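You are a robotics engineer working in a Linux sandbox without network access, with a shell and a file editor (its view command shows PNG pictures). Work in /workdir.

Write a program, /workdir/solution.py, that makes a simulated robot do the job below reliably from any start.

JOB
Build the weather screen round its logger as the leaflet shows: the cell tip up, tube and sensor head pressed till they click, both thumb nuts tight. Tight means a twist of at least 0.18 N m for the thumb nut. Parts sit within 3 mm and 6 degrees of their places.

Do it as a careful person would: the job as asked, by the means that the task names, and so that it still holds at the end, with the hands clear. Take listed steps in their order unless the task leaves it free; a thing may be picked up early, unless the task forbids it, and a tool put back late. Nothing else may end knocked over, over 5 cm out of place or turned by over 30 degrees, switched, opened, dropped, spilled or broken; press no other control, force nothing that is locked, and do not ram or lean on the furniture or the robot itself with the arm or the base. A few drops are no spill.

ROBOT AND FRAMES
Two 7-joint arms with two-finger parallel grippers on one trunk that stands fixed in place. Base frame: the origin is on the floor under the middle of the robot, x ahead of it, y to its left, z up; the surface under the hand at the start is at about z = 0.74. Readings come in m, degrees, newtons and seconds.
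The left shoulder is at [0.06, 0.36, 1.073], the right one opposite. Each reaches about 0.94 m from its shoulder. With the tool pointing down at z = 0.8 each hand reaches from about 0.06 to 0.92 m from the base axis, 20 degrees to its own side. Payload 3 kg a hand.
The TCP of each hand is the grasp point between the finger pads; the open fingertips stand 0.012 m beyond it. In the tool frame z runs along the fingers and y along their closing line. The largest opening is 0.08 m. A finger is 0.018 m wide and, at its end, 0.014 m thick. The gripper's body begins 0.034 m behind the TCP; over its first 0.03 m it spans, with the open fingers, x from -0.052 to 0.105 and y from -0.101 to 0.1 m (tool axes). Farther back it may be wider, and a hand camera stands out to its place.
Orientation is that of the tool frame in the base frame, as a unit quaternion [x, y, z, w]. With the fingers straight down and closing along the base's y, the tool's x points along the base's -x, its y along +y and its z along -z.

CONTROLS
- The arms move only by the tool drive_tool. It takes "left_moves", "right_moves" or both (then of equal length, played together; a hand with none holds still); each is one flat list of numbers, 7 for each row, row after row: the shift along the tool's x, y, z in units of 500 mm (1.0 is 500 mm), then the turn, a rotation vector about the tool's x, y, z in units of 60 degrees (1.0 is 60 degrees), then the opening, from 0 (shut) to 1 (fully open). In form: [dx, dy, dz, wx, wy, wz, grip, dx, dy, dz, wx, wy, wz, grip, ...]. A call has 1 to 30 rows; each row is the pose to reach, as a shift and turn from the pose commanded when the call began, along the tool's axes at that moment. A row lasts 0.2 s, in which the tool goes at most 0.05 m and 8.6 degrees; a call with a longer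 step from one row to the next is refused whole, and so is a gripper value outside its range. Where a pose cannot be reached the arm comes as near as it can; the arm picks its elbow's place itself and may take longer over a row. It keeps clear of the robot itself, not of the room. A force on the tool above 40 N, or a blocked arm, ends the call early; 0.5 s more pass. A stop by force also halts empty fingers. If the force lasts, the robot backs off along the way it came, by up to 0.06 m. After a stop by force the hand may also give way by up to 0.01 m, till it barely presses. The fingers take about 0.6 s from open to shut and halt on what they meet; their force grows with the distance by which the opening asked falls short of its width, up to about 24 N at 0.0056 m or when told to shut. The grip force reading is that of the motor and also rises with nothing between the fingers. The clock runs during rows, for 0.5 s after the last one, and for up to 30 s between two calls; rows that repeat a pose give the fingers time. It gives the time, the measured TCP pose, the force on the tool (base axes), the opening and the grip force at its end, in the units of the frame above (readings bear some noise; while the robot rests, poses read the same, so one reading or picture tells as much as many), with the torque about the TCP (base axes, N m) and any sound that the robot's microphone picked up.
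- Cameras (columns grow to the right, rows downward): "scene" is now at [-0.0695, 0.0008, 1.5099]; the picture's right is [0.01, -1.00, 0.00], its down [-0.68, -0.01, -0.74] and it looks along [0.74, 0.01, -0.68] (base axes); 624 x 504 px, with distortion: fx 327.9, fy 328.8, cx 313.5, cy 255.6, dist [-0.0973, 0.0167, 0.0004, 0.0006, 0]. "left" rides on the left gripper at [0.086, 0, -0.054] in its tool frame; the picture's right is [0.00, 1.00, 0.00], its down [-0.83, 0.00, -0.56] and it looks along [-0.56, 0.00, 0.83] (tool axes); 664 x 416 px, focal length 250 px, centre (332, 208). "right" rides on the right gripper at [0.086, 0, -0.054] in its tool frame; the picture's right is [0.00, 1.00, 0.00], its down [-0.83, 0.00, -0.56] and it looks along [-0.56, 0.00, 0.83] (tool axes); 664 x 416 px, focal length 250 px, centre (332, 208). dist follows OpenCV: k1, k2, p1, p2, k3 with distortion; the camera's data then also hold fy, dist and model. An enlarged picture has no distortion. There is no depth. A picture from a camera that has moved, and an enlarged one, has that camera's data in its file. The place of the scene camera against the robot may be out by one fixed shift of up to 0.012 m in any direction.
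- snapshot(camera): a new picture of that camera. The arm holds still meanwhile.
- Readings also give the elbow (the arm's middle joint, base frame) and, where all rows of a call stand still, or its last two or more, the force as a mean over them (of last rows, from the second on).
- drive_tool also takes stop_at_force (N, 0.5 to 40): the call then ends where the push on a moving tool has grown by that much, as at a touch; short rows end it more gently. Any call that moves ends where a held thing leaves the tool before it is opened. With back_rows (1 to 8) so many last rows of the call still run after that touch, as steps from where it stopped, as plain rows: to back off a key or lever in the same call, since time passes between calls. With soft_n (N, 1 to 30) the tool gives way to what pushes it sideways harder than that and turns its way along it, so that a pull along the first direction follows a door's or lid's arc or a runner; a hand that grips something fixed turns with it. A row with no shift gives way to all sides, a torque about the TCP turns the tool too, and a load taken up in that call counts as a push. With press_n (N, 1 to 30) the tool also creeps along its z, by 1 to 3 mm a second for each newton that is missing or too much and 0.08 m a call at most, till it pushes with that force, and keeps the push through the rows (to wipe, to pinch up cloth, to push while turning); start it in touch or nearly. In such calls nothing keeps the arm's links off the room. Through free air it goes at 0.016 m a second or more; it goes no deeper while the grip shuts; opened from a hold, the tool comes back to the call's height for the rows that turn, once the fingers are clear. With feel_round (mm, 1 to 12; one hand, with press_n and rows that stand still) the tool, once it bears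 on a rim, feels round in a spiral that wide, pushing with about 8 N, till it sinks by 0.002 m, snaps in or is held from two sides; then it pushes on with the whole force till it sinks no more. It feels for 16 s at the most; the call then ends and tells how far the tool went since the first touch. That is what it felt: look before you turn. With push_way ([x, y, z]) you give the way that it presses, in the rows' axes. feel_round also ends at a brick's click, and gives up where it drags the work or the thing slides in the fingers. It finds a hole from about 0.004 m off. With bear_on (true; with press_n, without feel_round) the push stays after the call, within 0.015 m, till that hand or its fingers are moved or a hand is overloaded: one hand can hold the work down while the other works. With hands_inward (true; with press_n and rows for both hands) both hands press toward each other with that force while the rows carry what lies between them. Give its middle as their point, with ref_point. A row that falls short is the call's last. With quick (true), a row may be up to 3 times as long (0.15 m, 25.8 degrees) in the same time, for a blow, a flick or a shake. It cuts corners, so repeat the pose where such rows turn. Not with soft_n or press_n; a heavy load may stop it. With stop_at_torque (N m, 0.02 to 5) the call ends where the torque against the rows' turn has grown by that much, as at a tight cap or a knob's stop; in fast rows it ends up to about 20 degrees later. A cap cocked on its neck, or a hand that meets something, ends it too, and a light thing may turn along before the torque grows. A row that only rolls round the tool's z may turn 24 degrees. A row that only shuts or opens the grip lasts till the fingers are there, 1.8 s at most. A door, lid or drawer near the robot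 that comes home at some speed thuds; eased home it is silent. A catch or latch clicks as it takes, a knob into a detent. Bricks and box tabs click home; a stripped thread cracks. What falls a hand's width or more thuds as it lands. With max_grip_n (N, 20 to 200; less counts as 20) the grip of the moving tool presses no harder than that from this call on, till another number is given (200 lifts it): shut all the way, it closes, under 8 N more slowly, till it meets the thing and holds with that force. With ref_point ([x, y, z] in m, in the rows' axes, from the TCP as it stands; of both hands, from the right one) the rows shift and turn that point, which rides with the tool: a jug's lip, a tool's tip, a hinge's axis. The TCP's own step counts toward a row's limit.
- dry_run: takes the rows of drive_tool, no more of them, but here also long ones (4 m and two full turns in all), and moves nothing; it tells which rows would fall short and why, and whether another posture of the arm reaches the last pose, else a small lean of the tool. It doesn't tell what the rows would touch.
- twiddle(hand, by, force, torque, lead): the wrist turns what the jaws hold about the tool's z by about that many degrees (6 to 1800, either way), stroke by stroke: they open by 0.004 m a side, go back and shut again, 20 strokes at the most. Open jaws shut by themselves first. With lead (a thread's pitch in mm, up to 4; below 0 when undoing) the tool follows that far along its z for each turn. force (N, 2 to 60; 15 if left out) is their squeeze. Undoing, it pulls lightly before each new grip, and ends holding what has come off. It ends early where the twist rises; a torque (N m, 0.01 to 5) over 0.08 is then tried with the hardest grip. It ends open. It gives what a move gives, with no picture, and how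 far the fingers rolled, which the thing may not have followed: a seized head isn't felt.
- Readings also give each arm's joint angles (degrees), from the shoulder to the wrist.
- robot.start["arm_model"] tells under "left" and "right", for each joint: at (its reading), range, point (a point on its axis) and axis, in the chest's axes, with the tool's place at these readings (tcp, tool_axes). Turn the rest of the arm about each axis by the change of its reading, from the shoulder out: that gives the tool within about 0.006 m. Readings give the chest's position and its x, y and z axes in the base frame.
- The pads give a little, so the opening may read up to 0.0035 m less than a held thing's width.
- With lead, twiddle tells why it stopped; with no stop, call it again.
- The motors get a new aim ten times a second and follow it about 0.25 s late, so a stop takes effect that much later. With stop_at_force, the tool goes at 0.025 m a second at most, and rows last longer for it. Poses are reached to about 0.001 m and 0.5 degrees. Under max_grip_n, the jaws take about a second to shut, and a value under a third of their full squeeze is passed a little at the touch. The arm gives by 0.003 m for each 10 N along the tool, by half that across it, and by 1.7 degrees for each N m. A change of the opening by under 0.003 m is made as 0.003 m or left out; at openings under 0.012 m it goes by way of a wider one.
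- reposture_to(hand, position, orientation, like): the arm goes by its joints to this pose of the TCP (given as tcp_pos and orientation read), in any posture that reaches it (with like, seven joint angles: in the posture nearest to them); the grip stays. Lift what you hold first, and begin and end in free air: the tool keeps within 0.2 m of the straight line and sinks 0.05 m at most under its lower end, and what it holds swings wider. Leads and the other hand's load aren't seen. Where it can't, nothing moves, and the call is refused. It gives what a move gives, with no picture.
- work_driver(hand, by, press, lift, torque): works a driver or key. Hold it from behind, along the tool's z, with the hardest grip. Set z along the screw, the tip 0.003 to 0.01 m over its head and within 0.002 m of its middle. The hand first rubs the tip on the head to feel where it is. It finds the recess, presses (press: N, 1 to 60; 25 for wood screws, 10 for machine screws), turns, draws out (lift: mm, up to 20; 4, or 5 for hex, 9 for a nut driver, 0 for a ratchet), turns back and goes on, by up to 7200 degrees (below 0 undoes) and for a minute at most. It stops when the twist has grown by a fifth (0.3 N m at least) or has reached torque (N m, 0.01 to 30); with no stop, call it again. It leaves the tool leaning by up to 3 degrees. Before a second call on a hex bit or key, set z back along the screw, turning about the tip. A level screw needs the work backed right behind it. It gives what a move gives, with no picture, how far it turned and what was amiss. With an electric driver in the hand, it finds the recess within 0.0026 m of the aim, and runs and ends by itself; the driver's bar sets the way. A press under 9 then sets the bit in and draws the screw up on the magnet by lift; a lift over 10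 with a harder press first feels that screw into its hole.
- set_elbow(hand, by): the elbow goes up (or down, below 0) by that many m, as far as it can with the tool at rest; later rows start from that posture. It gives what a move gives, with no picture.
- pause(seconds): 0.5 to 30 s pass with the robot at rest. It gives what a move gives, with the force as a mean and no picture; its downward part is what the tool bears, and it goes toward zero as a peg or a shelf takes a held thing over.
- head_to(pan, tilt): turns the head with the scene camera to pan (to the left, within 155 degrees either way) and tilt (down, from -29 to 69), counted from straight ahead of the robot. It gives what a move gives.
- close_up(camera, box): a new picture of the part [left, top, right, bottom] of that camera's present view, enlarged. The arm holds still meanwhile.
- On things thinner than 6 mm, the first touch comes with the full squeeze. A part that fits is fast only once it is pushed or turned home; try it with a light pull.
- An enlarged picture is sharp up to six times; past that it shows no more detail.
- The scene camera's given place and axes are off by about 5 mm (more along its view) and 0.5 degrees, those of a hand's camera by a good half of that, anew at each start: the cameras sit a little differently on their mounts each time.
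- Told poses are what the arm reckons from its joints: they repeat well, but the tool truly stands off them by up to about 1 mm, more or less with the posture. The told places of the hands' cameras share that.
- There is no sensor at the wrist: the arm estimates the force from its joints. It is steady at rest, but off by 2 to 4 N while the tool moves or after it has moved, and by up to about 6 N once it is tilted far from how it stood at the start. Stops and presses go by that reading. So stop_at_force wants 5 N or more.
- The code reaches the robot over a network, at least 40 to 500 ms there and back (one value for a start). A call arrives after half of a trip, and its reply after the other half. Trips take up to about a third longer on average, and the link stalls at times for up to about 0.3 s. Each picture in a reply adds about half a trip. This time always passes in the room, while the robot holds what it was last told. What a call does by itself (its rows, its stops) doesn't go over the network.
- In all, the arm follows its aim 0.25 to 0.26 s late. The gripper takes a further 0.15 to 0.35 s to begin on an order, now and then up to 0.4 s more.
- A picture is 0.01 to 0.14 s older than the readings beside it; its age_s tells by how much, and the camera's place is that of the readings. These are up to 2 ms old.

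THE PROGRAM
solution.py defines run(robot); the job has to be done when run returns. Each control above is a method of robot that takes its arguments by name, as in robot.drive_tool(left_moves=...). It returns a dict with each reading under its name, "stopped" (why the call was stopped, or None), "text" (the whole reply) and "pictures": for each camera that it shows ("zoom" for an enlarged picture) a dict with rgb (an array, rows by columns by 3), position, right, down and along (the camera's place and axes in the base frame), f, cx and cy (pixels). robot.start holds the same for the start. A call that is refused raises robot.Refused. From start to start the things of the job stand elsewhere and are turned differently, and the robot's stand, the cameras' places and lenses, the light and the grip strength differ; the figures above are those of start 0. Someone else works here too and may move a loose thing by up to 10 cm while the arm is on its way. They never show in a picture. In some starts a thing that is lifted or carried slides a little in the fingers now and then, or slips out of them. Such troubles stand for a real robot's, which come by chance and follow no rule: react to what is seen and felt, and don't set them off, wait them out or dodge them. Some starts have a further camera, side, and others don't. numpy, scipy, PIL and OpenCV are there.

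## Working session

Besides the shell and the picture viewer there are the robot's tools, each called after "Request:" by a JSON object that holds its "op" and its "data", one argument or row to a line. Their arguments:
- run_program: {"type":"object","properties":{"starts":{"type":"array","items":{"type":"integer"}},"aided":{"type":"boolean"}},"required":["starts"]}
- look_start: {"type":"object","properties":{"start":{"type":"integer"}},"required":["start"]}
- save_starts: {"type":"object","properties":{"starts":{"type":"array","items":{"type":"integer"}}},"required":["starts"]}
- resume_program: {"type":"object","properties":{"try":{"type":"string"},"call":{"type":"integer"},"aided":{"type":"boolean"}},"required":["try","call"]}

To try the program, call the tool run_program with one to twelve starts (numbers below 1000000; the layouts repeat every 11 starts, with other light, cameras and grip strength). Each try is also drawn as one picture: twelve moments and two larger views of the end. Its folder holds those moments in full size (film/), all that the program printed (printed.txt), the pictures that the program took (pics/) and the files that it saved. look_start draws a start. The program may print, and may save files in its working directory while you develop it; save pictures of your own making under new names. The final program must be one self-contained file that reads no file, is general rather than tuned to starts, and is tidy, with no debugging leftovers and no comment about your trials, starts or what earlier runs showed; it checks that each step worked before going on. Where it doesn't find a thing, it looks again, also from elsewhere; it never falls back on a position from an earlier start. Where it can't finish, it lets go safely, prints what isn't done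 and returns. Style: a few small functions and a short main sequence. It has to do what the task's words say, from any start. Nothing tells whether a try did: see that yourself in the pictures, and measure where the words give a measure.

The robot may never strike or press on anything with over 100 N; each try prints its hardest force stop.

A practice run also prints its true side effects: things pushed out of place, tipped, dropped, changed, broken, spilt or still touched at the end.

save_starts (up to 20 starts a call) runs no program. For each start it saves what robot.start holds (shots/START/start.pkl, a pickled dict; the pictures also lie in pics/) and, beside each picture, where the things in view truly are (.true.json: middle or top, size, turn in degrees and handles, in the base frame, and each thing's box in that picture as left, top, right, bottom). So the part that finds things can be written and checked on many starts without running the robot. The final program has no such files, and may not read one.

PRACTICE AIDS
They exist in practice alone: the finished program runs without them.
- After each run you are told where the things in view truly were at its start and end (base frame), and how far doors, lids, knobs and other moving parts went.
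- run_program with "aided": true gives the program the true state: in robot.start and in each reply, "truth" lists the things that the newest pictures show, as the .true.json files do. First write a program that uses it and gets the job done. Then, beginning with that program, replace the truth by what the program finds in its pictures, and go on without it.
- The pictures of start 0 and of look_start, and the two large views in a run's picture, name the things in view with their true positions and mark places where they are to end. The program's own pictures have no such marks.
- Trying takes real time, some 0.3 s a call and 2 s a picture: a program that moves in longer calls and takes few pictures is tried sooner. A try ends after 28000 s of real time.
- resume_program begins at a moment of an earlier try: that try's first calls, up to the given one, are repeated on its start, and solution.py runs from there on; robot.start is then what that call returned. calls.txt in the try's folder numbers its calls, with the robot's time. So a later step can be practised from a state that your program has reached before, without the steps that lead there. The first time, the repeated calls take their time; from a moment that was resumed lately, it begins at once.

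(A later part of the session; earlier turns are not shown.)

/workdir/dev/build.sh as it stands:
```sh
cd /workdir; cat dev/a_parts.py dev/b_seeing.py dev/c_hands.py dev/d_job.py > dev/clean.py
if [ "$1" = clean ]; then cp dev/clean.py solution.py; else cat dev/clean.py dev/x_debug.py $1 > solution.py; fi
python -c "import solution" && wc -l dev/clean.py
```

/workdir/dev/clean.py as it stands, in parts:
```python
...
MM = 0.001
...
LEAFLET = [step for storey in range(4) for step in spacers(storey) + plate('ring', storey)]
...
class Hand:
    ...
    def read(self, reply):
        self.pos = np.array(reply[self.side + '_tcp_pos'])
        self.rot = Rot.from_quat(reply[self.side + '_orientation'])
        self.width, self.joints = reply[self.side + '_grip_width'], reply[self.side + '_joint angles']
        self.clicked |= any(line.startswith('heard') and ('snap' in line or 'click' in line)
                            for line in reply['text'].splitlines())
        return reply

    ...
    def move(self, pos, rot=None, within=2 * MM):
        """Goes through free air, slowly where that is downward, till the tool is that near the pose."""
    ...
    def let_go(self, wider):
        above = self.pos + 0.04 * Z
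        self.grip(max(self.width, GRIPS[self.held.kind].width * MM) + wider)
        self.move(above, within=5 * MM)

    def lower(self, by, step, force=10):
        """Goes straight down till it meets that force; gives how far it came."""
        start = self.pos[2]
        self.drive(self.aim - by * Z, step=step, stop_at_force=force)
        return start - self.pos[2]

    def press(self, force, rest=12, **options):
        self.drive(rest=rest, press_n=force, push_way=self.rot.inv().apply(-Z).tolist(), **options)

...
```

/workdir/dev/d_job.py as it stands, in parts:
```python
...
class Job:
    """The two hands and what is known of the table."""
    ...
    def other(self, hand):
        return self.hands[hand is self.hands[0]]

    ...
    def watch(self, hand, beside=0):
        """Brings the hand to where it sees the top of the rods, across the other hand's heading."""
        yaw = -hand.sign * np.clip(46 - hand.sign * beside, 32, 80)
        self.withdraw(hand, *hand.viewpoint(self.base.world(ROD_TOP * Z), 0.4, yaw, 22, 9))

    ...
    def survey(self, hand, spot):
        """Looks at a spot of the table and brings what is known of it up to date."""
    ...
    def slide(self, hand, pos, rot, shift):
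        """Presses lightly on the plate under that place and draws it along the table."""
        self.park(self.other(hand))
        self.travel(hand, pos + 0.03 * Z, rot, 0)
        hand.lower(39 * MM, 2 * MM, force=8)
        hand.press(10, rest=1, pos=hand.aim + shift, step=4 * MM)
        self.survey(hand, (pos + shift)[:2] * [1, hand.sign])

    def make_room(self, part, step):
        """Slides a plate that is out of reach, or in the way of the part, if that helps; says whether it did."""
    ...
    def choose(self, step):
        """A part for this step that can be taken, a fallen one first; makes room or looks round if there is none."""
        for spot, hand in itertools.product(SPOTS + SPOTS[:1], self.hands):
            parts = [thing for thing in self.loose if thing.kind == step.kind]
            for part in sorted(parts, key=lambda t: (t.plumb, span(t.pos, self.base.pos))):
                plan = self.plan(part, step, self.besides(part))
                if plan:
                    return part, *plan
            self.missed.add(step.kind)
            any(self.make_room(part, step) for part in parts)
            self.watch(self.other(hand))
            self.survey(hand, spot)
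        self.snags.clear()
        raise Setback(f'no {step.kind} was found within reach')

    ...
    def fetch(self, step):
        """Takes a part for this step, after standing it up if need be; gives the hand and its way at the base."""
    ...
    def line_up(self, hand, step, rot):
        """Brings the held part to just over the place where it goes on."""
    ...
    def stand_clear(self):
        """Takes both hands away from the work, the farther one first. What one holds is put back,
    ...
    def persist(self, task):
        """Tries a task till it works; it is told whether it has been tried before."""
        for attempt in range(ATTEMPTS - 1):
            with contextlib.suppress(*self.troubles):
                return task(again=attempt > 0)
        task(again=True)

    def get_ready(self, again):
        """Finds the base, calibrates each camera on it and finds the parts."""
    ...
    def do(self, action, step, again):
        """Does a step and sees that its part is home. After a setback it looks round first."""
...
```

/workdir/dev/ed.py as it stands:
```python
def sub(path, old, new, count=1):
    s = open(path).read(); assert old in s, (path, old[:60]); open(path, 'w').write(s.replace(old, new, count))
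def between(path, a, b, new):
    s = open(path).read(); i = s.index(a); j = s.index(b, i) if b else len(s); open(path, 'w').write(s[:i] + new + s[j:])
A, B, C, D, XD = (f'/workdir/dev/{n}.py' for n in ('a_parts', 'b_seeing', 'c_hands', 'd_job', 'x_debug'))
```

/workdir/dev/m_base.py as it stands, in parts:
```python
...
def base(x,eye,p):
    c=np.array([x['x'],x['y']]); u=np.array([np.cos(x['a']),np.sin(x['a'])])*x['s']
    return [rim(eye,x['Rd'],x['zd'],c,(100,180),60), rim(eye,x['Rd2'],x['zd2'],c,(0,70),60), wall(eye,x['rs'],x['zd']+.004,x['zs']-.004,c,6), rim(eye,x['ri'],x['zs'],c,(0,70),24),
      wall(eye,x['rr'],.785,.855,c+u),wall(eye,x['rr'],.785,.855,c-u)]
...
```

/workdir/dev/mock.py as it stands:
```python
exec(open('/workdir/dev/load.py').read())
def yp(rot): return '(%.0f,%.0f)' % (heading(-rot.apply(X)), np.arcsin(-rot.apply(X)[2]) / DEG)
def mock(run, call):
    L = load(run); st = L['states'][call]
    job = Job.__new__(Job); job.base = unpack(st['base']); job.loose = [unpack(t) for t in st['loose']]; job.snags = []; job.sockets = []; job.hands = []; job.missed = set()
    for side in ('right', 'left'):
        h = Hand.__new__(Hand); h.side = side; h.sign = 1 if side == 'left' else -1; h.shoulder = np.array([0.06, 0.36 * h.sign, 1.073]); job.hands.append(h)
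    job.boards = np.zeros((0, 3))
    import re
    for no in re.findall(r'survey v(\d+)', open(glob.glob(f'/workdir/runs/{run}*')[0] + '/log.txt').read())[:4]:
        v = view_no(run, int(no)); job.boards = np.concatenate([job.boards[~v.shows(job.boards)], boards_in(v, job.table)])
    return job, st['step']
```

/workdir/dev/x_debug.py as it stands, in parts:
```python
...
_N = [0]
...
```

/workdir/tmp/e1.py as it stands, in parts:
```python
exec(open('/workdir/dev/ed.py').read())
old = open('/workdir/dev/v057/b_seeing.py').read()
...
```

```bash
cd /workdir && cat dev/x_debug.py | head -100; tail -22 runs/067_start202/calls.txt | cut -c1-260; ls runs/067_start202
```

```text
# ======== dev-only logging
import pickle as _pk, time as _tm, traceback as _tb, sys as _sys, os as _os
_LOG = []; _VIEWS = []; _FITS = []; _T = [0.0]
np.set_printoptions(precision=1, suppress=True, linewidth=200)
def _say(*a):
    _LOG.append(f'{_T[0]:6.1f} ' + ' '.join(str(x) for x in a))
def _desc(t):
    return f'{t.kind} {t.pos * 1000} tilt {t.axis[:2] / DEG} yaw {t.yaw:.1f}'
def _wrap(owner, name, after=None, before=None):
    f = owner[name] if isinstance(owner, dict) else getattr(owner, name)
    def g(*a, **k):
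        if before: before(*a, **k)
        r = f(*a, **k)
        if after: after(r, *a, **k)
        return r
    g.__name__ = name
    owner.__setitem__(name, g) if isinstance(owner, dict) else setattr(owner, name, g)
_N = [0]
def _read(r, hand, reply):
    _T[0] = reply['t']
    extra = [l[:150] for l in reply['text'].split('\n') if l.startswith(('heard', 'stopped', 'fingers rolled', 'felt'))]
    if reply['stopped'] or extra: _say('   #%d' % _N[0], hand.side, hand.pos * 1000, 'w %.1f' % (hand.width * 1000), 'F', reply[hand.side + '_ft_force'], extra or reply['stopped'][:150])
_wrap(Hand, 'read', _read)
def _look(v, job, hand, point, field):
    v.no = len(_VIEWS); pic = dict(v.picture); pic['rgb'] = cv2.imencode('.jpg', pic['rgb'], [cv2.IMWRITE_JPEG_QUALITY, 96, cv2.IMWRITE_JPEG_SAMPLING_FACTOR, cv2.IMWRITE_JPEG_SAMPLING_FACTOR_444])[1]
    _VIEWS.append(dict(side=hand.side, picture=pic, mount=hand.mount.copy(), hands=v.hands, white=hand.white, call=_N[0]))
_wrap(Job, 'look', _look)
def _pack(t):
    names = {id(s): n for n, s in SOLIDS.items()}
    return (t.kind, t.pos.copy(), t.rot.as_quat(), [(names.get(id(s), 'rod'), at) for s, at in t.pieces])
def _refine(r, views, thing, slack, others=(), axes=None):
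    f = _sys._getframe(2); names = []
    while f: names.append(f.f_code.co_name); f = f.f_back
    if 'parts_in' in names or 'fallen_in' in names or 'toppled' in names or 'calibrate' in names: return
    why = [n for n in names if n not in ('g', 'run', '<listcomp>')][0]
    _FITS.append(dict(why=why, views=[(v.no, v.eye.copy(), v.axes.copy()) for v in views], thing=_pack(r[0]), start=_pack(thing), others=[_pack(o) for o in others], q=r[1]))
    _say(f'  fit{len(_FITS) - 1} v{[v.no for v in views]} {why} q={r[1]:.2f}', _desc(r[0]))
_wrap(globals(), 'refine', _refine)
def _toppled(r, view, thing, others):
    if r[1] < 0.55: return
    _FITS.append(dict(why='toppled', views=[(view.no, view.eye.copy(), view.axes.copy())], thing=_pack(r[0]), start=_pack(thing), others=[_pack(o) for o in others], q=r[1]))
    _say(f'  fit{len(_FITS) - 1} v[{view.no}] lying q={r[1]:.2f}', _desc(r[0]), r[0].axis)
_wrap(globals(), 'toppled', _toppled)
_wrap(Job, 'set_down', before=lambda job, hand, pos, rot: _say('  set_down', pos * 1000, _yp(rot), 'axis', (rot * hand.held.rot).apply(Z) * 100))
_wrap(Job, 'calibrate', lambda r, job, hand: _say('calibrated', hand.side, hand.mount * 1000, _desc(job.base), hand.white * 100))
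_wrap(Job, 'survey', lambda r, job, hand, spot, *a: _say('survey', f'v{len(_VIEWS) - 1}', hand.side, spot, ' '.join(f'{t.kind}{"" if t.upright else "_"}({t.pos[0]*1000:.0f},{t.pos[1]*1000:.0f},{t.pos[2]*1000:.0f})' for t in job.loose)))
def _yp(rot): return '(%.0f,%.0f)' % (heading(-rot.apply(X)), np.arcsin(-rot.apply(X)[2]) / DEG)
_wrap(Job, 'slide', before=lambda job, hand, pos, rot, shift: _say('  SLIDE', hand.side, pos * 1000, _yp(rot), shift * 1000))
_wrap(Job, 'plan', lambda r, job, part, step, others: _say(' plan', _desc(part), r and (r[0].side, _yp(r[1]), r[2] is not None and _yp(r[2]))) if r or len(_LOG) < 3000 else 0)
def _state(job, step):
    _say('STEP', (LEAFLET + TIGHT_NUTS).index(step), step, 'call', _N[0], 'q3', [round(h.joints[2]) for h in job.hands])
    _STATES[_N[0]] = dict(step=(LEAFLET + TIGHT_NUTS).index(step), base=_pack(job.base), loose=[_pack(t) for t in job.loose], hands=[(h.mount, h.white, h.eye, h.gaze, h.opening) for h in job.hands])
_STATES = {}
_wrap(Job, 'fit', before=_state)
_wrap(Job, 'tighten', before=_state)
_B = [None]
_wrap(Job, 'caught', lambda r, job, step: _say('  caught', r and _desc(r)))
_wrap(Job, 'sight', lambda r, job, hand, step: _say('  sight: shift', (hand.part.pos - _B[0].pos) * 1000, 'in base', job.base.local(hand.part.pos) * 1000, 'dyaw %.1f' % half_turn(hand.part.yaw - job.base.yaw), 'w %.1f' % (hand.width * 1000)), lambda job, hand, step: _B.__setitem__(0, hand.part))
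_wrap(Hand, 'lower', lambda r, hand, by, *a, **k: _say(f'  lower {by * 1000:.1f} -> {r * 1000:.1f}'))
_wrap(Hand, 'press', lambda r, hand, force, **k: _say('  press', force, k, (hand.pos - _B[0]) * 1000), lambda hand, *a, **k: _B.__setitem__(0, hand.pos))
_wrap(Job, 'is_home', lambda r, job, step: _say('  height', round((_FITS[-1]['thing'][1][2] - job.base.seat(step, step.home).pos[2]) * 1000, 1), r))
_wrap(Hand, 'unwind', lambda r, hand: _say('  unwound', hand.side, np.array(hand.joints)), lambda hand: _say('  wound', hand.side, np.array(hand.joints)))
_M = []
def _drive(r, hand, pos=None, rot=None, *a, **k):
    if pos is not None and 'stop_at_force' not in k and 'press_n' not in k:
        _M.append((_N[0], (hand.pos - pos) * 1000, 0 * Z if rot is None else (hand.rot * rot.inv()).as_rotvec() / DEG))
_wrap(Hand, 'drive', _drive)
_wrap(Hand, 'move', lambda r, hand, *a, **k: len(_M) > 2 and _say('  slowmove', hand.side, hand.pos * 1000, [f'#{n} {p} {w}' for n, p, w in _M]), lambda *a, **k: _M.clear())
Setback.__init__ = lambda self, *a: _say('SETBACK', *a, 'call', _N[0])
class _Counting:
    def __init__(self, robot): self._r = robot
    def __getattr__(self, name):
        f = getattr(self._r, name)
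        if name in ('start', 'Refused'): return f
        def g(**k):
            _N[0] += 1
            return f(**k)
        return g
_run = run
def run(robot):
    t0 = _tm.process_time()
    try:
        _run(_Counting(robot))
    except Exception:
        _say(_tb.format_exc()); print(_tb.format_exc()[-500:])
    finally:
        open('log.txt', 'w').write('\n'.join(_LOG))
        _pk.dump(dict(views=_VIEWS, fits=_FITS, states=_STATES), open('log.pkl', 'wb'))
        print('cpu %.0f' % (_tm.process_time() - t0), [l[7:] for l in _LOG if 'SETBACK' in l][:12])
46 100.8 s drive_tool
47 106.1 s drive_tool
48 109.5 s drive_tool
49 111.7 s drive_tool
50 113.6 s drive_tool
51 114.1 s close_up
52 119.4 s drive_tool
53 122.4 s drive_tool
54 125.8 s drive_tool
55 131.0 s drive_tool
56 134.4 s drive_tool
57 136.6 s drive_tool
58 138.8 s drive_tool
59 139.2 s close_up
60 144.5 s drive_tool
61 147.9 s drive_tool
62 153.1 s drive_tool
63 156.5 s drive_tool
64 158.7 s drive_tool
65 160.8 s drive_tool
66 161.3 s close_up
67 165.7 s drive_tool
calls.txt
film
film.png
log.pkl
log.txt
pics
printed.txt
solution.py
```

```bash
cd /workdir && grep -A4 SLIDE runs/067_start20[25]/log.txt | cut -c1-220 | grep -v survey | head -40; grep -n "SETBACK\|caught\|STEP\|sight:" runs/065_start209/log.txt | head -20 | cut -c1-200
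```

```text
runs/067_start202/log.txt:  85.3   SLIDE right [ 811.4 -182.4  770.4] (-0,0) [-37.   15.3   0. ]
runs/067_start202/log.txt-  91.4   wound left [ 71.6 -16.9 -68.3 132.8 -19.3  55.4  15.5]
runs/067_start202/log.txt-  94.2   unwound left [ 14.   -6.3 -12.6 133.7  -2.3  52.7   2.8]
runs/067_start202/log.txt- 106.1    #47 right [ 812.  -182.1  765.9] w 0.0 F [0.9, 0.0, -0.1] ["stopped in row 21 (right hand): the force on the tool changed by as much as was asked; the commanded pose now lies on the ro
runs/067_start202/log.txt- 106.1   lower 39.0 -> 34.8
--
runs/067_start202/log.txt: 113.6   SLIDE left [793.2 156.8 772.7] (-0,10) [-28.3  28.3   0. ]
runs/067_start202/log.txt- 131.0   lower 39.0 -> 35.7
runs/067_start202/log.txt- 134.4   press 10 {'rest': 1, 'pos': array([0.8, 0.2, 0.8]), 'step': 0.004} [-26.5  26.8   0. ]
runs/067_start202/log.txt: 138.8   SLIDE left [841.6 351.4 772.5] (-20,10) [-15.3  37.    0. ]
runs/067_start202/log.txt- 153.1    #62 left [842.7 350.8 767.8] w 0.0 F [-0.3, 2.3, 0.6] ["stopped in row 21 (left hand): the force on the tool changed by as much as was asked; the commanded pose now lies on the row's l
runs/067_start202/log.txt- 153.1   lower 39.0 -> 33.9
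runs/067_start202/log.txt- 156.5   press 10 {'rest': 1, 'pos': array([0.8, 0.4, 0.8]), 'step': 0.004} [-13.2  35.9   0. ]
--
runs/067_start205/log.txt:  71.0   SLIDE right [ 826.3 -241.1  771.6] (-0,0) [-28.3 -28.3   0. ]
runs/067_start205/log.txt-  76.0   wound left [ 71.1 -17.1 -67.8 133.1 -19.5  55.3  15.7]
runs/067_start205/log.txt-  78.5   unwound left [ 15.3  -6.6 -14.  133.8  -2.2  52.5   2.8]
runs/067_start205/log.txt-  89.1    #48 right [ 827.4 -240.5  766.6] w 0.0 F [0.7, -0.1, 0.8] ["stopped in row 21 (right hand): the force on the tool changed by as much as was asked; the commanded pose now lies on the ro
runs/067_start205/log.txt-  89.1   lower 39.0 -> 34.7
--
runs/067_start205/log.txt:  95.7   SLIDE left [849.1 214.6 772.2] (-0,10) [ 0. 40.  0.]
runs/067_start205/log.txt- 111.5    #56 left [849.2 215.  768.3] w 0.0 F [0.3, 1.2, 0.3] ["stopped in row 21 (left hand): the force on the tool changed by as much as was asked; the commanded pose now lies on the row's li
runs/067_start205/log.txt- 111.5   lower 39.0 -> 34.3
runs/067_start205/log.txt- 114.6   press 10 {'rest': 1, 'pos': array([0.8, 0.3, 0.8]), 'step': 0.004} [ 1.7 38.2 -0.1]
runs/067_start205/log.txt: 118.1   SLIDE left [855.5 434.8 772.4] (-0,10) [-26.8  64.7   0. ]
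runs/067_start205/log.txt- 130.8    #63 left [856.5 435.1 768.5] w 0.0 F [-0.1, 1.2, 1.1] ["stopped in row 21 (left hand): the force on the tool changed by as much as was asked; the commanded pose now lies on the row's l
runs/067_start205/log.txt- 130.8   lower 39.0 -> 34.3
runs/067_start205/log.txt- 135.2   press 10 {'rest': 1, 'pos': array([0.8, 0.5, 0.8]), 'step': 0.004} [-24.3  63.4  -0.1]grep: runs/065_start209/log.txt: No such file or directory
```

```bash
cd /workdir && python - <<'E'
exec(open('/workdir/dev/ed.py').read())
sub(D, """        hand.lower(39 * MM, 2 * MM, force=8)
        hand.press(10, rest=1, pos=hand.aim + shift, step=4 * MM)
""", """        if hand.lower(42 * MM, 2 * MM, force=8) < 39 * MM:
            hand.press(10, rest=1, pos=hand.aim + shift, step=4 * MM)
""")
sub(D, """            any(self.make_room(part, step) for part in parts)
            self.watch(self.other(hand))
            self.survey(hand, spot)
""", """            if not any(self.make_room(part, step) for part in parts):
                self.watch(self.other(hand))
                self.survey(hand, spot)
""")
E
cat > dev/r11.py <<'E'
def _run(robot):
    job = Job(robot); job.get_ready(False)
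    for step in LEAFLET[:2]: job.persist(partial(job.do, job.fit, step))
    step = LEAFLET[2]
    hand, rot = job.fetch(step)
    job.line_up(hand, step, rot)
    rng = np.random.default_rng(int(abs(job.base.pos[0]) * 1e7))
    off = job.base.rot.apply([rng.choice([-1, 1]) * rng.uniform(4, 9), rng.uniform(-1.5, 1.5), 0]) * MM
    hand.move(hand.pos + off, within=1.1 * MM)
    hand.let_go(11 * MM)
    print('off', off * 1000, 'call', _N[0])
    for _ in range(3):
        try:
            job.do(job.fit, step, True); print('home'); break
        except job.troubles as t: print(t)
    job.stand_clear()
E
sh dev/build.sh dev/r11.py
```

```text
1383 dev/clean.py
```

Request:
{"op": "run_program", "data": {
  "starts": [209,200,201,203]
}}

```text
start 209: the program ran to its end; ended at 373 s after 181 calls; force stops 0; side effects: none; picture: runs/068_start209/film.png
truly, at the start (base frame, m): screen base middle [0.764, -0.023, 0.808], turned -74.0 degrees; louvre ring middle [0.648, 0.175, 0.752], turned -85.0 degrees; louvre ring middle [0.671, 0.38, 0.752], turned -109.0 degrees; louvre ring middle [0.82, 0.162, 0.752], turned -72.0 degrees; louvre ring middle [0.86, 0.353, 0.752], turned -105.0 degrees; screen roof middle [0.806, -0.226, 0.759], turned -79.0 degrees; spacer middle [0.603, -0.176, 0.757], turned -87.0 degrees; spacer middle [0.606, -0.226, 0.757], turned -87.0 degrees; spacer middle [0.609, -0.276, 0.757], turned -87.0 degrees; spacer middle [0.612, -0.326, 0.757], turned -87.0 degrees; spacer middle [0.615, -0.376, 0.757], turned -87.0 degrees; spacer middle [0.653, -0.173, 0.757], turned -87.0 degrees; spacer middle [0.656, -0.223, 0.757], turned -87.0 degrees; spacer middle [0.659, -0.273, 0.757], turned -87.0 degrees; spacer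 middle [0.662, -0.323, 0.757], turned -87.0 degrees; spacer middle [0.665, -0.373, 0.757], turned -87.0 degrees
truly, at the end (base frame, m): screen base middle [0.764, -0.023, 0.808], turned -74.0 degrees; louvre ring middle [0.648, 0.174, 0.752], turned -85.0 degrees; louvre ring middle [0.671, 0.38, 0.752], turned -109.0 degrees; louvre ring middle [0.763, -0.023, 0.787], turned -74.0 degrees; louvre ring middle [0.86, 0.353, 0.752], turned -105.0 degrees; screen roof middle [0.806, -0.226, 0.759], turned -79.0 degrees; spacer middle [0.776, -0.064, 0.779], turned -71.0 degrees; spacer middle [0.606, -0.226, 0.757], turned -87.0 degrees; spacer middle [0.609, -0.276, 0.757], turned -87.0 degrees; spacer middle [0.612, -0.326, 0.757], turned -87.0 degrees; spacer middle [0.615, -0.376, 0.757], turned -87.0 degrees; spacer middle [0.752, 0.018, 0.779], turned -72.0 degrees; spacer middle [0.656, -0.223, 0.757], turned -87.0 degrees; spacer middle [0.659, -0.273, 0.757], turned -87.0 degrees; spacer middle [0.662, -0.323, 0.757], turned -87.0 degrees; spacer middle [0.665, -0.373, 0.757], turned -87.0 degrees
off [ 2.8 -6.2  0. ] call 101
the base is not where it was
home
cpu 121 ['SETBACK the base is not where it was call 134']

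start 200: the program ran to its end; ended at 290 s after 141 calls; force stops 0; side effects: none; picture: runs/068_start200/film.png
truly, at the start (base frame, m): screen base middle [0.745, -0.024, 0.808], turned -98.0 degrees; louvre ring middle [0.665, 0.161, 0.752], turned -89.0 degrees; louvre ring middle [0.677, 0.346, 0.752], turned -97.0 degrees; louvre ring middle [0.896, 0.171, 0.752], turned -69.0 degrees; louvre ring middle [0.854, 0.384, 0.752], turned -101.0 degrees; screen roof middle [0.85, -0.205, 0.759], turned -106.0 degrees; spacer middle [0.603, -0.189, 0.757], turned -89.0 degrees; spacer middle [0.604, -0.239, 0.757], turned -89.0 degrees; spacer middle [0.605, -0.289, 0.757], turned -89.0 degrees; spacer middle [0.606, -0.339, 0.757], turned -89.0 degrees; spacer middle [0.607, -0.389, 0.757], turned -89.0 degrees; spacer middle [0.653, -0.188, 0.757], turned -89.0 degrees; spacer middle [0.654, -0.238, 0.757], turned -89.0 degrees; spacer middle [0.655, -0.288, 0.757], turned -89.0 degrees; spacer middle [0.656, -0.338, 0.757], turned -89.0 degrees; spacer middle [0.657, -0.388, 0.757], turned -89.0 degrees
truly, at the end (base frame, m): screen base middle [0.745, -0.024, 0.808], turned -98.0 degrees; louvre ring middle [0.745, -0.024, 0.787], turned -98.0 degrees; louvre ring middle [0.677, 0.346, 0.752], turned -97.0 degrees; louvre ring middle [0.896, 0.171, 0.752], turned -69.0 degrees; louvre ring middle [0.854, 0.384, 0.752], turned -101.0 degrees; screen roof middle [0.85, -0.205, 0.759], turned -106.0 degrees; spacer middle [0.74, -0.066, 0.779], turned -98.0 degrees; spacer middle [0.604, -0.239, 0.757], turned -89.0 degrees; spacer middle [0.605, -0.289, 0.757], turned -89.0 degrees; spacer middle [0.606, -0.339, 0.757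], turned -89.0 degrees; spacer middle [0.607, -0.389, 0.757], turned -89.0 degrees; spacer middle [0.752, 0.019, 0.779], turned -97.0 degrees; spacer middle [0.654, -0.238, 0.757], turned -89.0 degrees; spacer middle [0.655, -0.288, 0.757], turned -89.0 degrees; spacer middle [0.656, -0.338, 0.757], turned -89.0 degrees; spacer middle [0.657, -0.388, 0.757], turned -89.0 degrees
off [-0.2 -8.   0. ] call 101
home
cpu 74 []

start 201: the program ran to its end; ended at 271 s after 144 calls; force stops 0; side effects: none; picture: runs/068_start201/film.png
truly, at the start (base frame, m): screen base middle [0.77, -0.018, 0.808], turned -96.0 degrees; louvre ring middle [0.649, 0.16, 0.752], turned -82.0 degrees; louvre ring middle [0.669, 0.332, 0.752], turned -102.0 degrees; louvre ring middle [0.839, 0.166, 0.752], turned -78.0 degrees; louvre ring middle [0.856, 0.367, 0.752], turned -94.0 degrees; screen roof middle [0.848, -0.204, 0.759], turned -90.0 degrees; spacer middle [0.643, -0.163, 0.757], turned -100.0 degrees; spacer middle [0.634, -0.212, 0.757], turned -100.0 degrees; spacer middle [0.625, -0.262, 0.757], turned -100.0 degrees; spacer middle [0.616, -0.311, 0.757], turned -100.0 degrees; spacer middle [0.607, -0.36, 0.757], turned -100.0 degrees; spacer middle [0.693, -0.172, 0.757], turned -100.0 degrees; spacer middle [0.684, -0.221, 0.757], turned -100.0 degrees; spacer middle [0.675, -0.271, 0.757], turned -100.0 degrees; spacer middle [0.666, -0.32, 0.757], turned -100.0 degrees; spacer middle [0.657, -0.369, 0.757], turned -100.0 degrees
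truly, at the end (base frame, m): screen base middle [0.77, -0.018, 0.808], turned -96.0 degrees; louvre ring middle [0.77, -0.018, 0.787], turned -96.0 degrees; louvre ring middle [0.669, 0.332, 0.752], turned -102.0 degrees; louvre ring middle [0.896, -0.025, 0.752], turned -91.0 degrees; louvre ring middle [0.856, 0.367, 0.752], turned -94.0 degrees; screen roof middle [0.848, -0.204, 0.759], turned -90.0 degrees; spacer middle [0.765, -0.06, 0.779], turned -107.0 degrees; spacer middle [0.634, -0.212, 0.757], turned -100.0 degrees; spacer middle [0.625, -0.262, 0.757], turned -100.0 degrees; spacer middle [0.616, -0.311, 0.757], turned -100.0 degrees; spacer middle [0.607, -0.36, 0.757], turned -100.0 degrees; spacer middle [0.775, 0.025, 0.779], turned -102.0 degrees; spacer middle [0.684, -0.221, 0.757], turned -100.0 degrees; spacer middle [0.675, -0.271, 0.757], turned -100.0 degrees; spacer middle [0.666, -0.32, 0.757], turned -100.0 degrees; spacer middle [0.657, -0.369, 0.757], turned -100.0 degrees
off [2.  4.9 0. ] call 99
home
cpu 67 []

start 203: the program ran to its end; ended at 291 s after 140 calls; force stops 0; side effects: none; picture: runs/068_start203/film.png
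truly, at the start (base frame, m): screen base middle [0.746, -0.008, 0.808], turned -89.0 degrees; louvre ring middle [0.658, 0.168, 0.752], turned -76.0 degrees; louvre ring middle [0.673, 0.34, 0.752], turned -93.0 degrees; louvre ring middle [0.84, 0.164, 0.752], turned -75.0 degrees; louvre ring middle [0.868, 0.375, 0.752], turned -79.0 degrees; screen roof middle [0.791, -0.255, 0.759], turned -90.0 degrees; spacer middle [0.617, -0.209, 0.757], turned -91.0 degrees; spacer middle [0.616, -0.259, 0.757], turned -91.0 degrees; spacer middle [0.615, -0.309, 0.757], turned -91.0 degrees; spacer middle [0.614, -0.359, 0.757], turned -91.0 degrees; spacer middle [0.613, -0.409, 0.757], turned -91.0 degrees; spacer middle [0.667, -0.21, 0.757], turned -91.0 degrees; spacer middle [0.666, -0.26, 0.757], turned -91.0 degrees; spacer middle [0.665, -0.31, 0.757], turned -91.0 degrees; spacer middle [0.664, -0.36, 0.757], turned -91.0 degrees; spacer middle [0.663, -0.41, 0.757], turned -91.0 degrees
truly, at the end (base frame, m): screen base middle [0.746, -0.008, 0.808], turned -89.0 degrees; louvre ring middle [0.745, -0.008, 0.787], turned -90.0 degrees; louvre ring middle [0.673, 0.34, 0.752], turned -93.0 degrees; louvre ring middle [0.84, 0.164, 0.752], turned -75.0 degrees; louvre ring middle [0.868, 0.375, 0.752], turned -79.0 degrees; screen roof middle [0.791, -0.255, 0.759], turned -90.0 degrees; spacer middle [0.746, -0.051, 0.779], turned -76.0 degrees; spacer middle [0.616, -0.259, 0.757], turned -91.0 degrees; spacer middle [0.615, -0.309, 0.757], turned -91.0 degrees; spacer middle [0.614, -0.359, 0.757], turned -91.0 degrees; spacer middle [0.613, -0.409, 0.757], turned -91.0 degrees; spacer middle [0.746, 0.035, 0.779], turned -87.0 degrees; spacer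 middle [0.666, -0.26, 0.757], turned -91.0 degrees; spacer middle [0.665, -0.31, 0.757], turned -91.0 degrees; spacer middle [0.664, -0.36, 0.757], turned -91.0 degrees; spacer middle [0.663, -0.41, 0.757], turned -91.0 degrees
off [-1.3 -5.2  0. ] call 100
home
cpu 74 []
```

```bash
cd /workdir && for s in 209 200 201 203; do echo == $s; awk '/STEP 2/{f=1} f' runs/068_start$s/log.txt | grep -v "^.\{7\}survey\|wound" | grep "STEP\|caught\|plan\|SETBACK\|locate\|height\|sight:\|SLIDE" | cut -c1-170; done
```

```text
== 209
 238.7 STEP 2 Step(kind='ring', x=0, mouth=124.3, leave=85.5, home=35.0) call 121 q3 [11, -19]
 238.7  plan ring [647.8 174.3 739.6] tilt [0. 0.] yaw -85.0 ('left', '(-32,15)', '(-21,15)')
 260.1 SETBACK the base is not where it was call 134
 284.4   fit94 v[41, 42] locate q=0.40 base [764.9 -23.1 739.5] tilt [0. 0.] yaw -74.5
 284.4   fit97 v[41, 42] locate q=0.36 base [765.  -23.1 739.6] tilt [0. 0.] yaw -74.5
 340.1   caught ring [766.9 -28.6 863.8] tilt [-0.3  0.2] yaw -74.5
 340.1   height 1.0 False
 340.1 STEP 2 Step(kind='ring', x=0, mouth=124.3, leave=85.5, home=35.0) call 161 q3 [20, -25]
 340.1  plan ring [766.9 -28.6 863.8] tilt [-0.3  0.2] yaw -74.5 ('right', '(-24,10)', '(-24,10)')
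 355.2   sight: shift [0.8 0.2 0.6] in base [ -0.4   1.4 148.7] dyaw -0.2 w 56.9
 365.3   height -0.7 True
== 200
 255.1 STEP 2 Step(kind='ring', x=0, mouth=124.3, leave=85.5, home=35.0) call 121 q3 [20, -27]
 255.1  plan ring [743.8 -28.7 864.7] tilt [0.1 0. ] yaw -97.7 ('right', '(32,10)', '(32,10)')
 271.6   sight: shift [-1.1  0.9 -1.7] in base [ -0.6  -1.7 147.2] dyaw 0.0 w 56.6
 282.5   height -0.6 True
== 201
 232.4 STEP 2 Step(kind='ring', x=0, mouth=124.3, leave=85.5, home=35.0) call 121 q3 [1, 14]
 232.4  plan ring [648.6 159.2 740.1] tilt [0. 0.] yaw -82.0 ('left', '(-24,10)', '(-39,10)')
 254.5   sight: shift [-0.1 -1.  -0.5] in base [  1.1   0.5 148.4] dyaw -0.5 w 55.7
 264.3   height -0.6 True
== 203
 256.1 STEP 2 Step(kind='ring', x=0, mouth=124.3, leave=85.5, home=35.0) call 120 q3 [0, -20]
 256.1  plan ring [745.  -12.4 865.8] tilt [0.  0.1] yaw -89.5 ('right', '(32,10)', '(32,10)')
 272.4   sight: shift [-0.8  0.1 -0.1] in base [  0.6  -0.8 148.8] dyaw 0.1 w 55.4
 283.5   height -0.8 True
```

View /workdir/runs/068_start209/film.png

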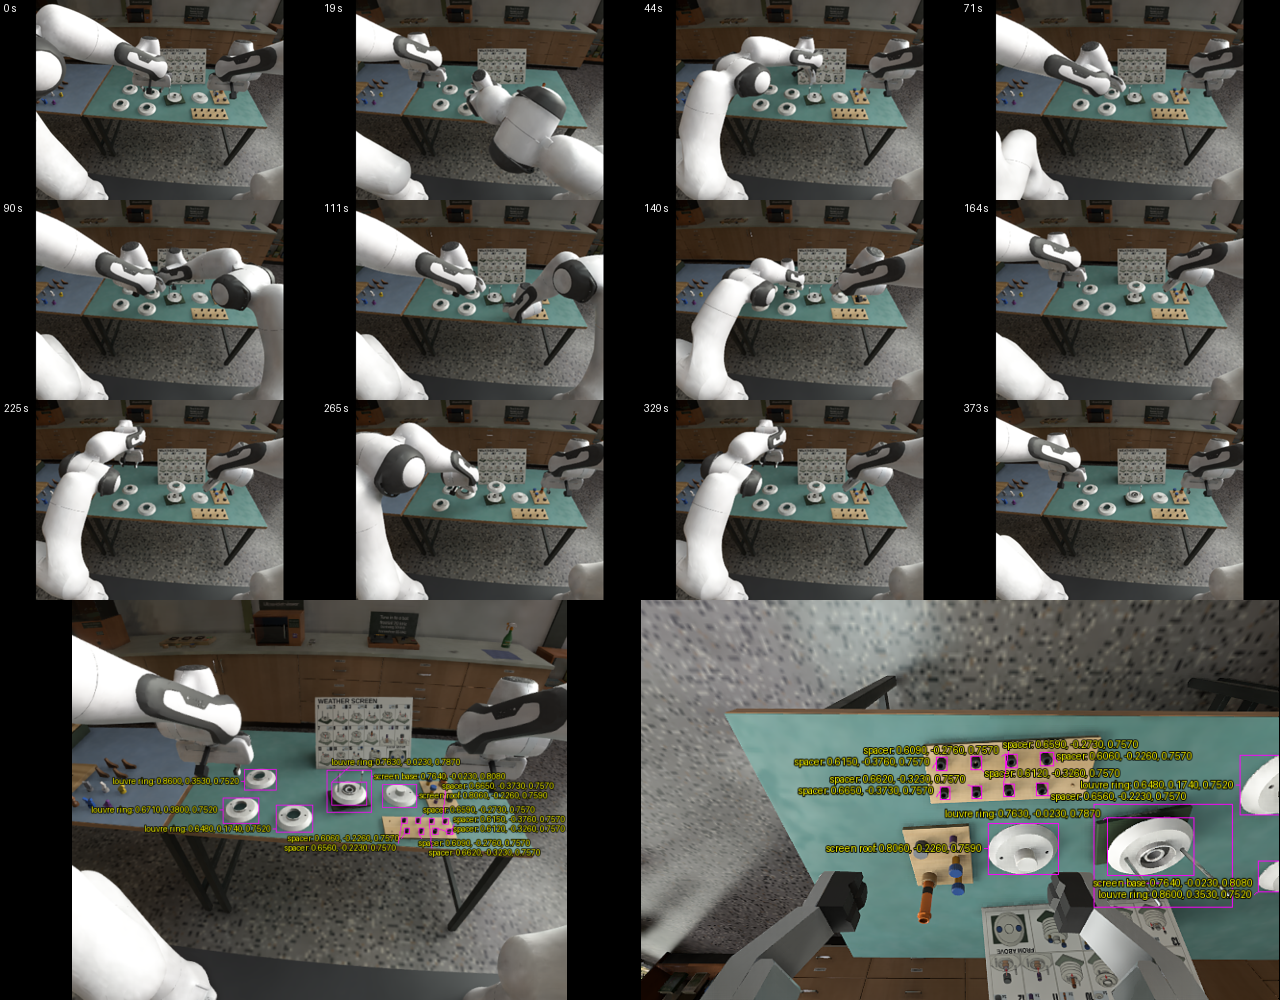

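```bash
cd /workdir && for s in 209 200 201 203; do echo == $s; grep "caught\|locate\|anchor" runs/068_start$s/log.txt | cut -c1-170; done; cat dev/plain.py; cat dev/show.py
```

```text
== 209
 166.8   fit69 v[28, 29] locate q=0.40 base [764.5 -23.2 739.5] tilt [0. 0.] yaw -74.3
 166.8   fit72 v[28, 29] locate q=0.37 base [764.5 -23.2 739.6] tilt [0. 0.] yaw -74.5
 238.7   caught None
 284.4   fit94 v[41, 42] locate q=0.40 base [764.9 -23.1 739.5] tilt [0. 0.] yaw -74.5
 284.4   fit97 v[41, 42] locate q=0.36 base [765.  -23.1 739.6] tilt [0. 0.] yaw -74.5
 340.1   caught ring [766.9 -28.6 863.8] tilt [-0.3  0.2] yaw -74.5
== 200
 183.3   fit71 v[28, 29] locate q=0.42 base [744.2 -22.7 740.2] tilt [0. 0.] yaw -97.8
 183.3   fit74 v[28, 29] locate q=0.36 base [744.1 -22.6 740.3] tilt [0. 0.] yaw -97.7
 255.1   caught ring [743.8 -28.7 864.7] tilt [0.1 0. ] yaw -97.7
== 201
 169.1   fit57 v[26, 27] locate q=0.68 base [769.3 -18.  740.4] tilt [0. 0.] yaw -96.6
 169.1   fit60 v[26, 27] locate q=0.79 base [769.3 -18.  740.4] tilt [0. 0.] yaw -96.6
 232.4   caught None
== 203
 183.6   fit55 v[26, 27] locate q=0.44 base [744.7  -9.1 740.7] tilt [0. 0.] yaw -89.5
 183.6   fit58 v[26, 27] locate q=0.45 base [744.7  -9.  740.7] tilt [0. 0.] yaw -89.5
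 256.1   caught ring [745.  -12.4 865.8] tilt [0.  0.1] yaw -89.5
exec(open('/workdir/dev/mock.py').read())
GAZE = Rot.from_matrix(np.array([[0, 1, 0], [-0.8269, 0, -0.5624], [-0.5624, 0, 0.8269]]).T)
def pic(run, no, mount=np.zeros(6), white=np.zeros(3), width=0.08):
    p = json.load(open(f'/workdir/runs/{run}/pics/{no:03d}_zoom.json')); p = {k: np.array(v) for k, v in p.items()}
    p['rgb'] = cv2.imread(f'/workdir/runs/{run}/pics/{no:03d}_zoom.png')[..., ::-1].copy()
    rot = View(p).told * GAZE.inv(); pos = p['position'] - rot.apply([0.086, 0, -0.054])
    return View(p, mount, [(pos, rot, hand_boxes(width))], white)
def plain(run):
    nos = sorted(int(os.path.basename(n)[:3]) for n in glob.glob(f'/workdir/runs/{run}/pics/*zoom.png'))
    job = Job.__new__(Job); job.base = Thing('base', TABLE * Z); job.loose = []; job.snags = []; job.sockets = []; job.hands = []; job.missed = set(); job.boards = np.zeros((0, 3))
    v = pic(run, nos[0]); job.base = best([standing(v, job.base.at(p, LEVEL), slack=5) for p in blobs(v, 'base', job.table)])[0]
    for side, ns in ('right', nos[1:6]), ('left', nos[8:13]):
        h = Hand.__new__(Hand); h.side = side; h.sign = 1 if side == 'left' else -1; h.shoulder = np.array([0.06, 0.36 * h.sign, 1.073]); job.hands.append(h)
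        views = [pic(run, n) for n in ns]; h.mount, job.base = calibrate(views, job.base)
        white = np.median([circle(view, view.log, job.base, 30 * MM, DISC_TOP) for view in views], (0, 1)); h.white = white - white[1]
    def survey(hand, no):
        v = pic(run, no, hand.mount, hand.white); job.view_of = lambda *a: v; job.survey(hand, None); return v
    return job, survey
exec(open('/workdir/dev/load.py').read())
# show.py run cols scale fitK.. | vK..
run_, cols, sc = sys.argv[1], int(sys.argv[2]), float(sys.argv[3]); ims = []
for a in sys.argv[4:]:
    if a[0] == 'v': ims.append(label(overlay(view_no(run_, int(a[1:])), []), a)); continue
    views, t, others, f = fit_no(run_, int(a))
    for v in views: ims.append(label(overlay(v, [t] + [o for o in others if o.kind == 'base' and f['why'] != 'standing'], others), f"{a} v{v.no} {f['why']} {t.kind} q={f['q']:.2f}"))
sheet(ims, '/workdir/tmp/a.png', cols, sc)
```

```bash
cd /workdir && grep -B10 "caught" runs/068_start209/log.txt | cut -c1-170; grep -B7 "caught" runs/068_start20[03]/log.txt | cut -c24-170; python dev/show.py 068_start209 2 0.9 $(grep -B2 "caught None" runs/068_start209/log.txt | grep -o "fit[0-9]*" | tr -d fit)
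```

```text
 169.9 survey v30 right (0.66, 0.3) nut(878,-353,748) roof(807,-227,740) tube(880,-413,749) ring(671,380,739) ring(648,174,740) ring(860,354,740) spacer(611,-277,748) spa
 183.0 survey v31 right (0.87, 0.3) ring(671,380,739) ring(648,174,740) ring(860,354,740) spacer(611,-277,748) spacer(614,-327,748) spacer(608,-226,748) spacer(617,-378,7
 201.2 survey v32 left (0.66, 0.3) ring(860,354,740) spacer(611,-277,748) spacer(614,-327,748) spacer(608,-226,748) spacer(617,-378,747) spacer(664,-324,747) spacer(661,-
 225.2 survey v33 left (0.87, 0.3) spacer(611,-277,748) spacer(614,-327,748) spacer(608,-226,748) spacer(617,-378,747) spacer(664,-324,747) spacer(661,-274,747) spacer(66
 238.7   fit73 v[34] align q=0.42 base [765.  -23.2 740.1] tilt [0. 0.] yaw -74.5
 238.7   fit74 v[35] align q=0.56 base [764.7 -23.7 740.3] tilt [0. 0.] yaw -74.5
 238.7   fit75 v[34] align q=0.35 base [764.7 -23.1 739.8] tilt [0. 0.] yaw -74.5
 238.7   fit76 v[35] align q=0.46 base [764.7 -23.3 739.8] tilt [0. 0.] yaw -74.5
 238.7   fit77 v[34, 35] <genexpr> q=0.32 ring [766.4 -25.7 863.6] tilt [0.2 1.9] yaw -74.5
 238.7   fit78 v[34, 35] <genexpr> q=0.48 ring [766.5 -28.6 864.1] tilt [-0.7  0.4] yaw -74.5
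 238.7   caught None
--
 287.3 survey v43 right (0.66, 0.3) nut(879,-353,747) roof(807,-227,740) tube(880,-413,748) ring(671,381,739) ring(861,354,740) spacer(614,-327,748) spacer(611,-277,748) 
 297.3 survey v44 right (0.87, 0.3) ring(671,381,739) ring(861,354,740) spacer(614,-327,748) spacer(611,-277,748) spacer(617,-378,747) spacer(608,-226,748) spacer(661,-27
 312.0 survey v45 left (0.66, 0.3) ring(861,354,740) spacer(614,-327,748) spacer(611,-277,748) spacer(617,-378,747) spacer(608,-226,748) spacer(661,-274,747) spacer(664,-
 329.1 survey v46 left (0.87, 0.3) spacer(614,-327,748) spacer(611,-277,748) spacer(617,-378,747) spacer(608,-226,748) spacer(661,-274,747) spacer(664,-324,747) spacer(65
 340.1   fit98 v[47] align q=0.40 base [765.3 -23.3 739.9] tilt [0. 0.] yaw -74.5
 340.1   fit99 v[48] align q=0.52 base [765.  -23.6 740.3] tilt [0. 0.] yaw -74.5
 340.1   fit100 v[47] align q=0.33 base [765.  -23.  739.8] tilt [0. 0.] yaw -74.5
 340.1   fit101 v[48] align q=0.48 base [765.1 -23.2 739.9] tilt [0. 0.] yaw -74.5
 340.1   fit102 v[47, 48] <genexpr> q=0.33 ring [766.2 -27.1 863.9] tilt [-0.3  1.3] yaw -74.5
 340.1   fit103 v[47, 48] <genexpr> q=0.64 ring [766.9 -28.6 863.8] tilt [-0.3  0.2] yaw -74.5
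 340.1   caught ring [766.9 -28.6 863.8] tilt [-0.3  0.2] yaw -74.5
xt- 233.9 survey v33 left (0.87, 0.3) spacer(605,-238,749) spacer(607,-338,749) spacer(656,-287,749) spacer(658,-337,749) spacer(608,-389,749) spac
xt- 255.1   fit77 v[34] align q=0.44 base [744.3 -22.2 741. ] tilt [0. 0.] yaw -97.7
xt- 255.1   fit78 v[35] align q=0.54 base [744.3 -22.9 740.6] tilt [0. 0.] yaw -97.7
xt- 255.1   fit79 v[34] align q=0.34 base [744.3 -22.6 740.4] tilt [0. 0.] yaw -97.7
xt- 255.1   fit80 v[35] align q=0.43 base [744.  -22.5 739.8] tilt [0. 0.] yaw -97.7
xt- 255.1   fit81 v[34, 35] <genexpr> q=0.38 ring [744.3 -26.7 864.6] tilt [0.5 2.3] yaw -97.7
xt- 255.1   fit82 v[34, 35] <genexpr> q=0.79 ring [743.8 -28.7 864.7] tilt [0.1 0. ] yaw -97.7
xt: 255.1   caught ring [743.8 -28.7 864.7] tilt [0.1 0. ] yaw -97.7

xt- 234.5 survey v31 left (0.87, 0.3) roof(793,-254,740) spacer(615,-308,749) spacer(614,-359,749) spacer(613,-409,749) spacer(664,-410,749) spacer
xt- 256.1   fit59 v[32] align q=0.49 base [744.4  -9.1 740.4] tilt [0. 0.] yaw -89.5
xt- 256.1   fit60 v[33] align q=0.51 base [744.8  -9.4 741.4] tilt [0. 0.] yaw -89.5
xt- 256.1   fit61 v[32] align q=0.48 base [744.6  -9.1 740.6] tilt [0. 0.] yaw -89.5
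xt- 256.1   fit62 v[33] align q=0.41 base [745.1  -9.4 741.6] tilt [0. 0.] yaw -89.5
xt- 256.1   fit63 v[32, 33] <genexpr> q=0.33 ring [744.9 -11.4 865.8] tilt [-0.3  1.2] yaw -89.5
xt- 256.1   fit64 v[32, 33] <genexpr> q=0.54 ring [745.  -12.4 865.8] tilt [0.  0.1] yaw -89.5
xt: 256.1   caught ring [745.  -12.4 865.8] tilt [0.  0.1] yaw -89.5
```

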